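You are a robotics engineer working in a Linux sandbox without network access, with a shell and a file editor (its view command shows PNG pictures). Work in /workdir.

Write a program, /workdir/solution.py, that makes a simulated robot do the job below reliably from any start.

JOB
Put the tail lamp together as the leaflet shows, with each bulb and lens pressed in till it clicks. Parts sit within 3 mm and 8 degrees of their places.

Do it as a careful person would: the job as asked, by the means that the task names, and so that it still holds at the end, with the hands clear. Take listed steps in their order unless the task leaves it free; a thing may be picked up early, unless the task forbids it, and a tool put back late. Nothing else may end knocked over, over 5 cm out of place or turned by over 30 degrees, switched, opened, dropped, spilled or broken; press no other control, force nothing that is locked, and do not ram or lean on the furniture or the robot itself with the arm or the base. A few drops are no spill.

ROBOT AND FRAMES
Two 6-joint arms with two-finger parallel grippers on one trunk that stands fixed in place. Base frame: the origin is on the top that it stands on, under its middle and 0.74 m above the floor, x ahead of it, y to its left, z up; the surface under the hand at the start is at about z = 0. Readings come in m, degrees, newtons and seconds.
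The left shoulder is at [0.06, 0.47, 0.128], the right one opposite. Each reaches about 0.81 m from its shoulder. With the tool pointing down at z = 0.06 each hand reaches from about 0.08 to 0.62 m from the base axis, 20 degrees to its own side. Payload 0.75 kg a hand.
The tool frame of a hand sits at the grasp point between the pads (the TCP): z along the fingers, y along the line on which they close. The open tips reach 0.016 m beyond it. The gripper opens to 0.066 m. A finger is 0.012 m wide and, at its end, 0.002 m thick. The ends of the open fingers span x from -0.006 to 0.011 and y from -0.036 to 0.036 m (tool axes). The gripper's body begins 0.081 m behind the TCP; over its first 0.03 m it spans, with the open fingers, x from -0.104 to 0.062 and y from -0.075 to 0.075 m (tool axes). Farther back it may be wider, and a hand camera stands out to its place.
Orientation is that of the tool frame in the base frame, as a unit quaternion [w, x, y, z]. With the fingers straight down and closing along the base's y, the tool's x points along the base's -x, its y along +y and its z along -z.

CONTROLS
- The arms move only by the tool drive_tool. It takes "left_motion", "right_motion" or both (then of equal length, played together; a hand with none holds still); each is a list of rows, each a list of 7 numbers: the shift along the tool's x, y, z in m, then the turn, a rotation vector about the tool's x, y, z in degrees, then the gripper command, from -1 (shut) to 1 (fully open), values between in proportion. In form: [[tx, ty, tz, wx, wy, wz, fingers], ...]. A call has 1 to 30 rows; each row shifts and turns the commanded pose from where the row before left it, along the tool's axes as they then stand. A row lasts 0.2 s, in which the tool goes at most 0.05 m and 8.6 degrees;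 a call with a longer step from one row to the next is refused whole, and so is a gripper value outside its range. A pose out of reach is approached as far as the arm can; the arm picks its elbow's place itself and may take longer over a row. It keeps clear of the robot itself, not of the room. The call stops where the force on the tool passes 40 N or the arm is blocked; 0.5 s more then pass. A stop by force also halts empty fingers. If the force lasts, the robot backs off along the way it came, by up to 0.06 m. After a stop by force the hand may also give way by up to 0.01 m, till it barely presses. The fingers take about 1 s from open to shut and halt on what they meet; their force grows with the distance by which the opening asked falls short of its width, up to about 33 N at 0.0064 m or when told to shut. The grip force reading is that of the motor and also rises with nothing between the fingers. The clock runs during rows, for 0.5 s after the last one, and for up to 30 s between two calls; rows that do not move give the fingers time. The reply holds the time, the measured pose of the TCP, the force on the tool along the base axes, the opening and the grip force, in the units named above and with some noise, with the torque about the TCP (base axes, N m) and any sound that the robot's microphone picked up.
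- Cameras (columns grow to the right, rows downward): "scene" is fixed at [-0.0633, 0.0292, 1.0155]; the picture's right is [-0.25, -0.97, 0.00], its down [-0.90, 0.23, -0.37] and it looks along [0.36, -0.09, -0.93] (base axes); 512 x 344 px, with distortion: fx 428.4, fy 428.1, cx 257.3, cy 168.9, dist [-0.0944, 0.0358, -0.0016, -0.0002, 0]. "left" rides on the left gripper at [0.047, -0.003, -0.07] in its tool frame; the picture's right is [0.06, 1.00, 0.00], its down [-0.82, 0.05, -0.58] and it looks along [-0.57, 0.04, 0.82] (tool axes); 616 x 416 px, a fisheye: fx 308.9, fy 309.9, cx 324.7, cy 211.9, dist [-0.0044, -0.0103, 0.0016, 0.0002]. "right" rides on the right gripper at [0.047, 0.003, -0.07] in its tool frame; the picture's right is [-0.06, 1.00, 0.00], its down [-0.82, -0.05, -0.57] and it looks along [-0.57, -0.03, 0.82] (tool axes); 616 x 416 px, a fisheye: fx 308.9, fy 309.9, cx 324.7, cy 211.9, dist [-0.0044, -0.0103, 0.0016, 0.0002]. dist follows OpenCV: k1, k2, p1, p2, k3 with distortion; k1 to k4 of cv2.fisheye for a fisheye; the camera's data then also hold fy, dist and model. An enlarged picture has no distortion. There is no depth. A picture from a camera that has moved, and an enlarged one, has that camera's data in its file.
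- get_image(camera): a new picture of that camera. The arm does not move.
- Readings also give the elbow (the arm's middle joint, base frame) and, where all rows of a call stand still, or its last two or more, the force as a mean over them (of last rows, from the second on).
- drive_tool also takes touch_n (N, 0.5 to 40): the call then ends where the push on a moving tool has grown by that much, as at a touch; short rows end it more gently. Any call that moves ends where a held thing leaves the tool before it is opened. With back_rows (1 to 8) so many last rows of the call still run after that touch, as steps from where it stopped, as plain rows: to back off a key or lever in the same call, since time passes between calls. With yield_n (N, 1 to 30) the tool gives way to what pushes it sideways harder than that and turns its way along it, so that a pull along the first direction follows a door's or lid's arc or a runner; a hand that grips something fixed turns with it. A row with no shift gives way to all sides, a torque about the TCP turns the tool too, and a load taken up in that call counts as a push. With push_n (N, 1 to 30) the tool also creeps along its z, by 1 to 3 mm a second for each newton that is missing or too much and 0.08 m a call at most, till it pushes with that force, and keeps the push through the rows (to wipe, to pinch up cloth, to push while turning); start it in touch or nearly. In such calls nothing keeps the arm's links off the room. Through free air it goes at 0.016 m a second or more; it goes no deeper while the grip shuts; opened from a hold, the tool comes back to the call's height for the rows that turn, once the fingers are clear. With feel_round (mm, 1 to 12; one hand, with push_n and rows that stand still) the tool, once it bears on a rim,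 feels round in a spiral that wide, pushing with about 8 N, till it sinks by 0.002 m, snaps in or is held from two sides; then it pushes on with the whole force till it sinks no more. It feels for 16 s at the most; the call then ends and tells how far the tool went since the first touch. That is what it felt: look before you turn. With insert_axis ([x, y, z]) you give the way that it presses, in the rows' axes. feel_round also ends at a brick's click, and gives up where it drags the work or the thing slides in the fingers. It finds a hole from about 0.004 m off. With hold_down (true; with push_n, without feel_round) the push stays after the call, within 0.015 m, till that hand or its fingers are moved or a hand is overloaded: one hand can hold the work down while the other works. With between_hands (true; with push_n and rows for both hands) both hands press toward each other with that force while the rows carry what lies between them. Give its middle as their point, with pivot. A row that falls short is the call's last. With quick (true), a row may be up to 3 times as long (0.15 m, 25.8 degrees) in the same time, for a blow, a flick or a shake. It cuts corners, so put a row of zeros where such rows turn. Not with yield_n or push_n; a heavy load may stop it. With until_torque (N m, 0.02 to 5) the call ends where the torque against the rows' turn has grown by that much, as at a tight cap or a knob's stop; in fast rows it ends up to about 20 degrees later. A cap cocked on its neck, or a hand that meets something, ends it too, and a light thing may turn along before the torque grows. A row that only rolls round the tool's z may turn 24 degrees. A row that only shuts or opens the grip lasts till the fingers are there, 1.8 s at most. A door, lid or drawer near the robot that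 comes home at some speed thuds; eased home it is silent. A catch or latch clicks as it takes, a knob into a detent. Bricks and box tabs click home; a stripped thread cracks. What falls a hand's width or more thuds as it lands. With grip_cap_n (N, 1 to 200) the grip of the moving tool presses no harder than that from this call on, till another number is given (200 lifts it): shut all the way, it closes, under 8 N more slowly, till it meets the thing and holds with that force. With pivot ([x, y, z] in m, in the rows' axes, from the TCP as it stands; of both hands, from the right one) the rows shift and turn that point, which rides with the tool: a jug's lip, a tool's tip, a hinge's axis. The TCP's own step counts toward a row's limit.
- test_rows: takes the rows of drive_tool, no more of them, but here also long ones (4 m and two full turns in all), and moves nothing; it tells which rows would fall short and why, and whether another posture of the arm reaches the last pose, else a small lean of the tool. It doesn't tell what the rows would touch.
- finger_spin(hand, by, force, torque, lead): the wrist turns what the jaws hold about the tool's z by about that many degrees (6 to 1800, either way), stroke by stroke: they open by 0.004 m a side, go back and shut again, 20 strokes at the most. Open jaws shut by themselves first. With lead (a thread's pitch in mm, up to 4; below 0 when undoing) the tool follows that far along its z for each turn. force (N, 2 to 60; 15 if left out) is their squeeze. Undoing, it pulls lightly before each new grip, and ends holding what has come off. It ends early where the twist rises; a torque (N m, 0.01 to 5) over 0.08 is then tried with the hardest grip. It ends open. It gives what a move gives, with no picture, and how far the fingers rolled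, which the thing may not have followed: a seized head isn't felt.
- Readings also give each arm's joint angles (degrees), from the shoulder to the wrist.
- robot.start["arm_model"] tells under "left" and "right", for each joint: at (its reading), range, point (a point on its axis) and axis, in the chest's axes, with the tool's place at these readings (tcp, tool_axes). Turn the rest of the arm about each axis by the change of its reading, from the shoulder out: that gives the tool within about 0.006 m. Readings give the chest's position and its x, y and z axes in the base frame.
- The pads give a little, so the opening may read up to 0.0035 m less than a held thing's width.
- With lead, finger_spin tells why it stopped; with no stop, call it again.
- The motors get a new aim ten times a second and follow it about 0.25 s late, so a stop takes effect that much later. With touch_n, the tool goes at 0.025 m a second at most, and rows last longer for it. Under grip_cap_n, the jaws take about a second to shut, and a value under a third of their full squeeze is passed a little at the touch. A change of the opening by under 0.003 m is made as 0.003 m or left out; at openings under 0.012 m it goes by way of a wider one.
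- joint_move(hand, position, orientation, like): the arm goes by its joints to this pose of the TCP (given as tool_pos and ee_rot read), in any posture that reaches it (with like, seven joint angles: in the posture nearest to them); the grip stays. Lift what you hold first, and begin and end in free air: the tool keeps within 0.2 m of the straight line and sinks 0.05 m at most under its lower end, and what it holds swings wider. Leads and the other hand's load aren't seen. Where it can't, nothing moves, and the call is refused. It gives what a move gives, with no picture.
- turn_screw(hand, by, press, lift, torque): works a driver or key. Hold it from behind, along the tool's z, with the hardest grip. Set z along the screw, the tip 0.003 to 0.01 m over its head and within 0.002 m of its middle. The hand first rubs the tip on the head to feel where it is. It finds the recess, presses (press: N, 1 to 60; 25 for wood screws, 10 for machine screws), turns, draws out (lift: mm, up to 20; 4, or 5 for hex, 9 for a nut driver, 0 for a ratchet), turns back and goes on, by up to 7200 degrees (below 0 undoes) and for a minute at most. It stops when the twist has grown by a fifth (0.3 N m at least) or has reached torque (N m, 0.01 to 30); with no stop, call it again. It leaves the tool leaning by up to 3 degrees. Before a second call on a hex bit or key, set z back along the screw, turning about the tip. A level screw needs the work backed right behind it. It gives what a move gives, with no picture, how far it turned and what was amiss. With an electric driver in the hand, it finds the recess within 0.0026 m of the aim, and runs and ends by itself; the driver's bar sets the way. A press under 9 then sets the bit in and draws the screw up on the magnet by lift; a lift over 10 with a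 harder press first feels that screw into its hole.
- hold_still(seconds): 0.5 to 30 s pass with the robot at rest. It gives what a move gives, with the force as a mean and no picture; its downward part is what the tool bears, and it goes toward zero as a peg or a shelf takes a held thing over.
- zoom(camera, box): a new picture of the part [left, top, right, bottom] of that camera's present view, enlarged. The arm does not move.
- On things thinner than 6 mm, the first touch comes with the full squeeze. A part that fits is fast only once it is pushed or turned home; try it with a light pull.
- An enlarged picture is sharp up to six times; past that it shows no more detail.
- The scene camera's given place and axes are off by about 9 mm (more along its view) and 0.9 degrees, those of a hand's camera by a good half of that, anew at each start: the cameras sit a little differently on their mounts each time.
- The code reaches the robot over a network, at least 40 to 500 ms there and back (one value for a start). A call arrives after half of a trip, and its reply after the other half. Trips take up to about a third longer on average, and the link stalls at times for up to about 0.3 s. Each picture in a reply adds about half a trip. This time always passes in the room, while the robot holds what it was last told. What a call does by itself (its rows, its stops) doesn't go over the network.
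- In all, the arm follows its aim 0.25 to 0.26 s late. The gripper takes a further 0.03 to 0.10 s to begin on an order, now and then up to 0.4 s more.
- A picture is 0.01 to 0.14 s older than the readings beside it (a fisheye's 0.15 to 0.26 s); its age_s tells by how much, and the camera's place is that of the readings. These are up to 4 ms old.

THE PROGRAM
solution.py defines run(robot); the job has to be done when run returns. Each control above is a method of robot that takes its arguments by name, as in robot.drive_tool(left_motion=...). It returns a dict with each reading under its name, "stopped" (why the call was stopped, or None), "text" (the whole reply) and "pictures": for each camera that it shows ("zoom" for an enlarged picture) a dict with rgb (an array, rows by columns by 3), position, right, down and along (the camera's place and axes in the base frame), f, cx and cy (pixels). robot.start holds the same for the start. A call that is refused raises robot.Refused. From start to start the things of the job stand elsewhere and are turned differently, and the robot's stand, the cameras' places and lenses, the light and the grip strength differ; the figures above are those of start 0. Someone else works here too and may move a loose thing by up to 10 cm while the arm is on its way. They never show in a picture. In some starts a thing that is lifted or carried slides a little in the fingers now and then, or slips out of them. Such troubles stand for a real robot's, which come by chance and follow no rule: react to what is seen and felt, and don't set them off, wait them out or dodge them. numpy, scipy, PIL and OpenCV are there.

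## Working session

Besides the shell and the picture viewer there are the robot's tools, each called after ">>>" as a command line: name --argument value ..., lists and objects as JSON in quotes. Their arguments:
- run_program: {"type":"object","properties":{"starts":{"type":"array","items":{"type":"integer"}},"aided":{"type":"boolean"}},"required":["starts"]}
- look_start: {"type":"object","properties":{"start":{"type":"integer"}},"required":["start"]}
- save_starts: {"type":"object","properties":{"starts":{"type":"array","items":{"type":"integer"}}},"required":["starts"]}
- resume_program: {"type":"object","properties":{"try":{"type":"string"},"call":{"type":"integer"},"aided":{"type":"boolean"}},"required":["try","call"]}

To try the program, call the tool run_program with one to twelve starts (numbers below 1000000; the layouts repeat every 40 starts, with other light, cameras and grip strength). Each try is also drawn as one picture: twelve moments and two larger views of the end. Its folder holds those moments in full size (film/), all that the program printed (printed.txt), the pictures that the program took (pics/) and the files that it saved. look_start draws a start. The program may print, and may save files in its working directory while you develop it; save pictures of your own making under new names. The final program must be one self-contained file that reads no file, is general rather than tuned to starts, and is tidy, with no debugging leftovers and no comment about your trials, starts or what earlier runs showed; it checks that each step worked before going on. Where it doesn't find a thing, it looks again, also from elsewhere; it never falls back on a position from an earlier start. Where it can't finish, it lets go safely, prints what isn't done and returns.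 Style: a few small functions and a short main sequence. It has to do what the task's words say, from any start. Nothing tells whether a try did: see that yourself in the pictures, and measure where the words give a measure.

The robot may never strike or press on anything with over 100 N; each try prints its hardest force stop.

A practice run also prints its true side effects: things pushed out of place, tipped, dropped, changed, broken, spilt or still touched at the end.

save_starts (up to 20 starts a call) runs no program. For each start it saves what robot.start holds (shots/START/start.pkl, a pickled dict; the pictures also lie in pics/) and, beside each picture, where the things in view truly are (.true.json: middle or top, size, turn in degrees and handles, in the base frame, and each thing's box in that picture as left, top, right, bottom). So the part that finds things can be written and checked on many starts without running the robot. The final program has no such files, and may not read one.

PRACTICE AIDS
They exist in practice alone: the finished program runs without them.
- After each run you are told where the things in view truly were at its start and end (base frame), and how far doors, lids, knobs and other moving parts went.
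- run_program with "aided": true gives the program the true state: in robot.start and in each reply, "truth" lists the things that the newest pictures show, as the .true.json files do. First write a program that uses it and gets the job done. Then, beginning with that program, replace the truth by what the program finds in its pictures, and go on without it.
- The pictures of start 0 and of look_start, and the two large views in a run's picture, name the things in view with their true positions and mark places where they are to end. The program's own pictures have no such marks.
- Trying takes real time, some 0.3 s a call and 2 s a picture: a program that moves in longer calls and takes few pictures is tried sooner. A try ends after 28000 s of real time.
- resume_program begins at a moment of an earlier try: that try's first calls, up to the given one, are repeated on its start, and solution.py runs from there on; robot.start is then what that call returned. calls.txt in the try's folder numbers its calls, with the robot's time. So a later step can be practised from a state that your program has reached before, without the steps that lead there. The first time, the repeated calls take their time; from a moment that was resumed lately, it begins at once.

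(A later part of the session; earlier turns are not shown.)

View /workdir/v/chk_drop.png

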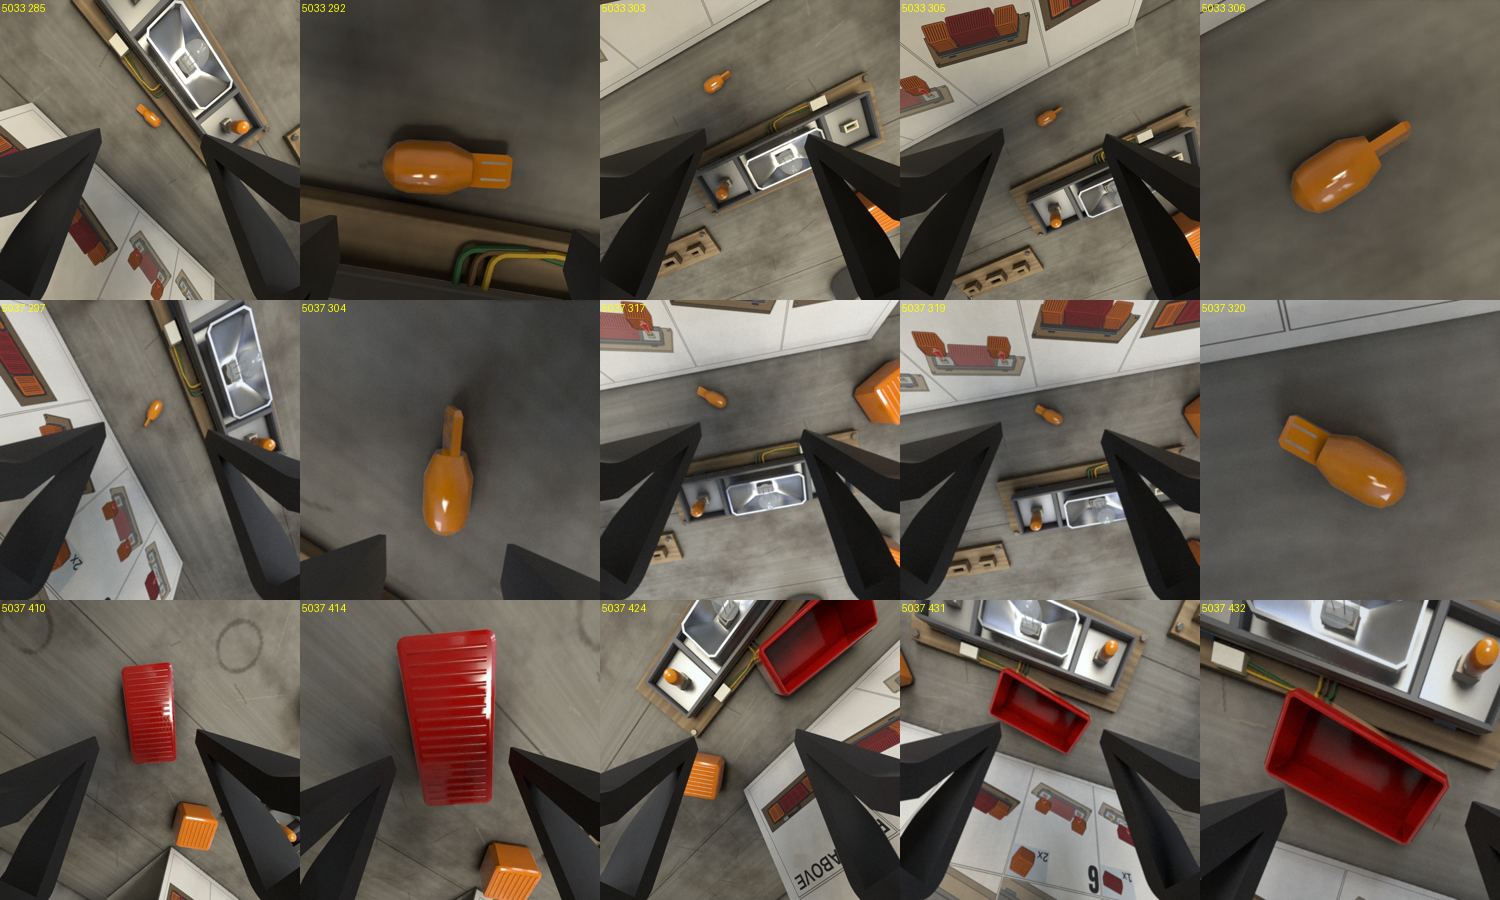

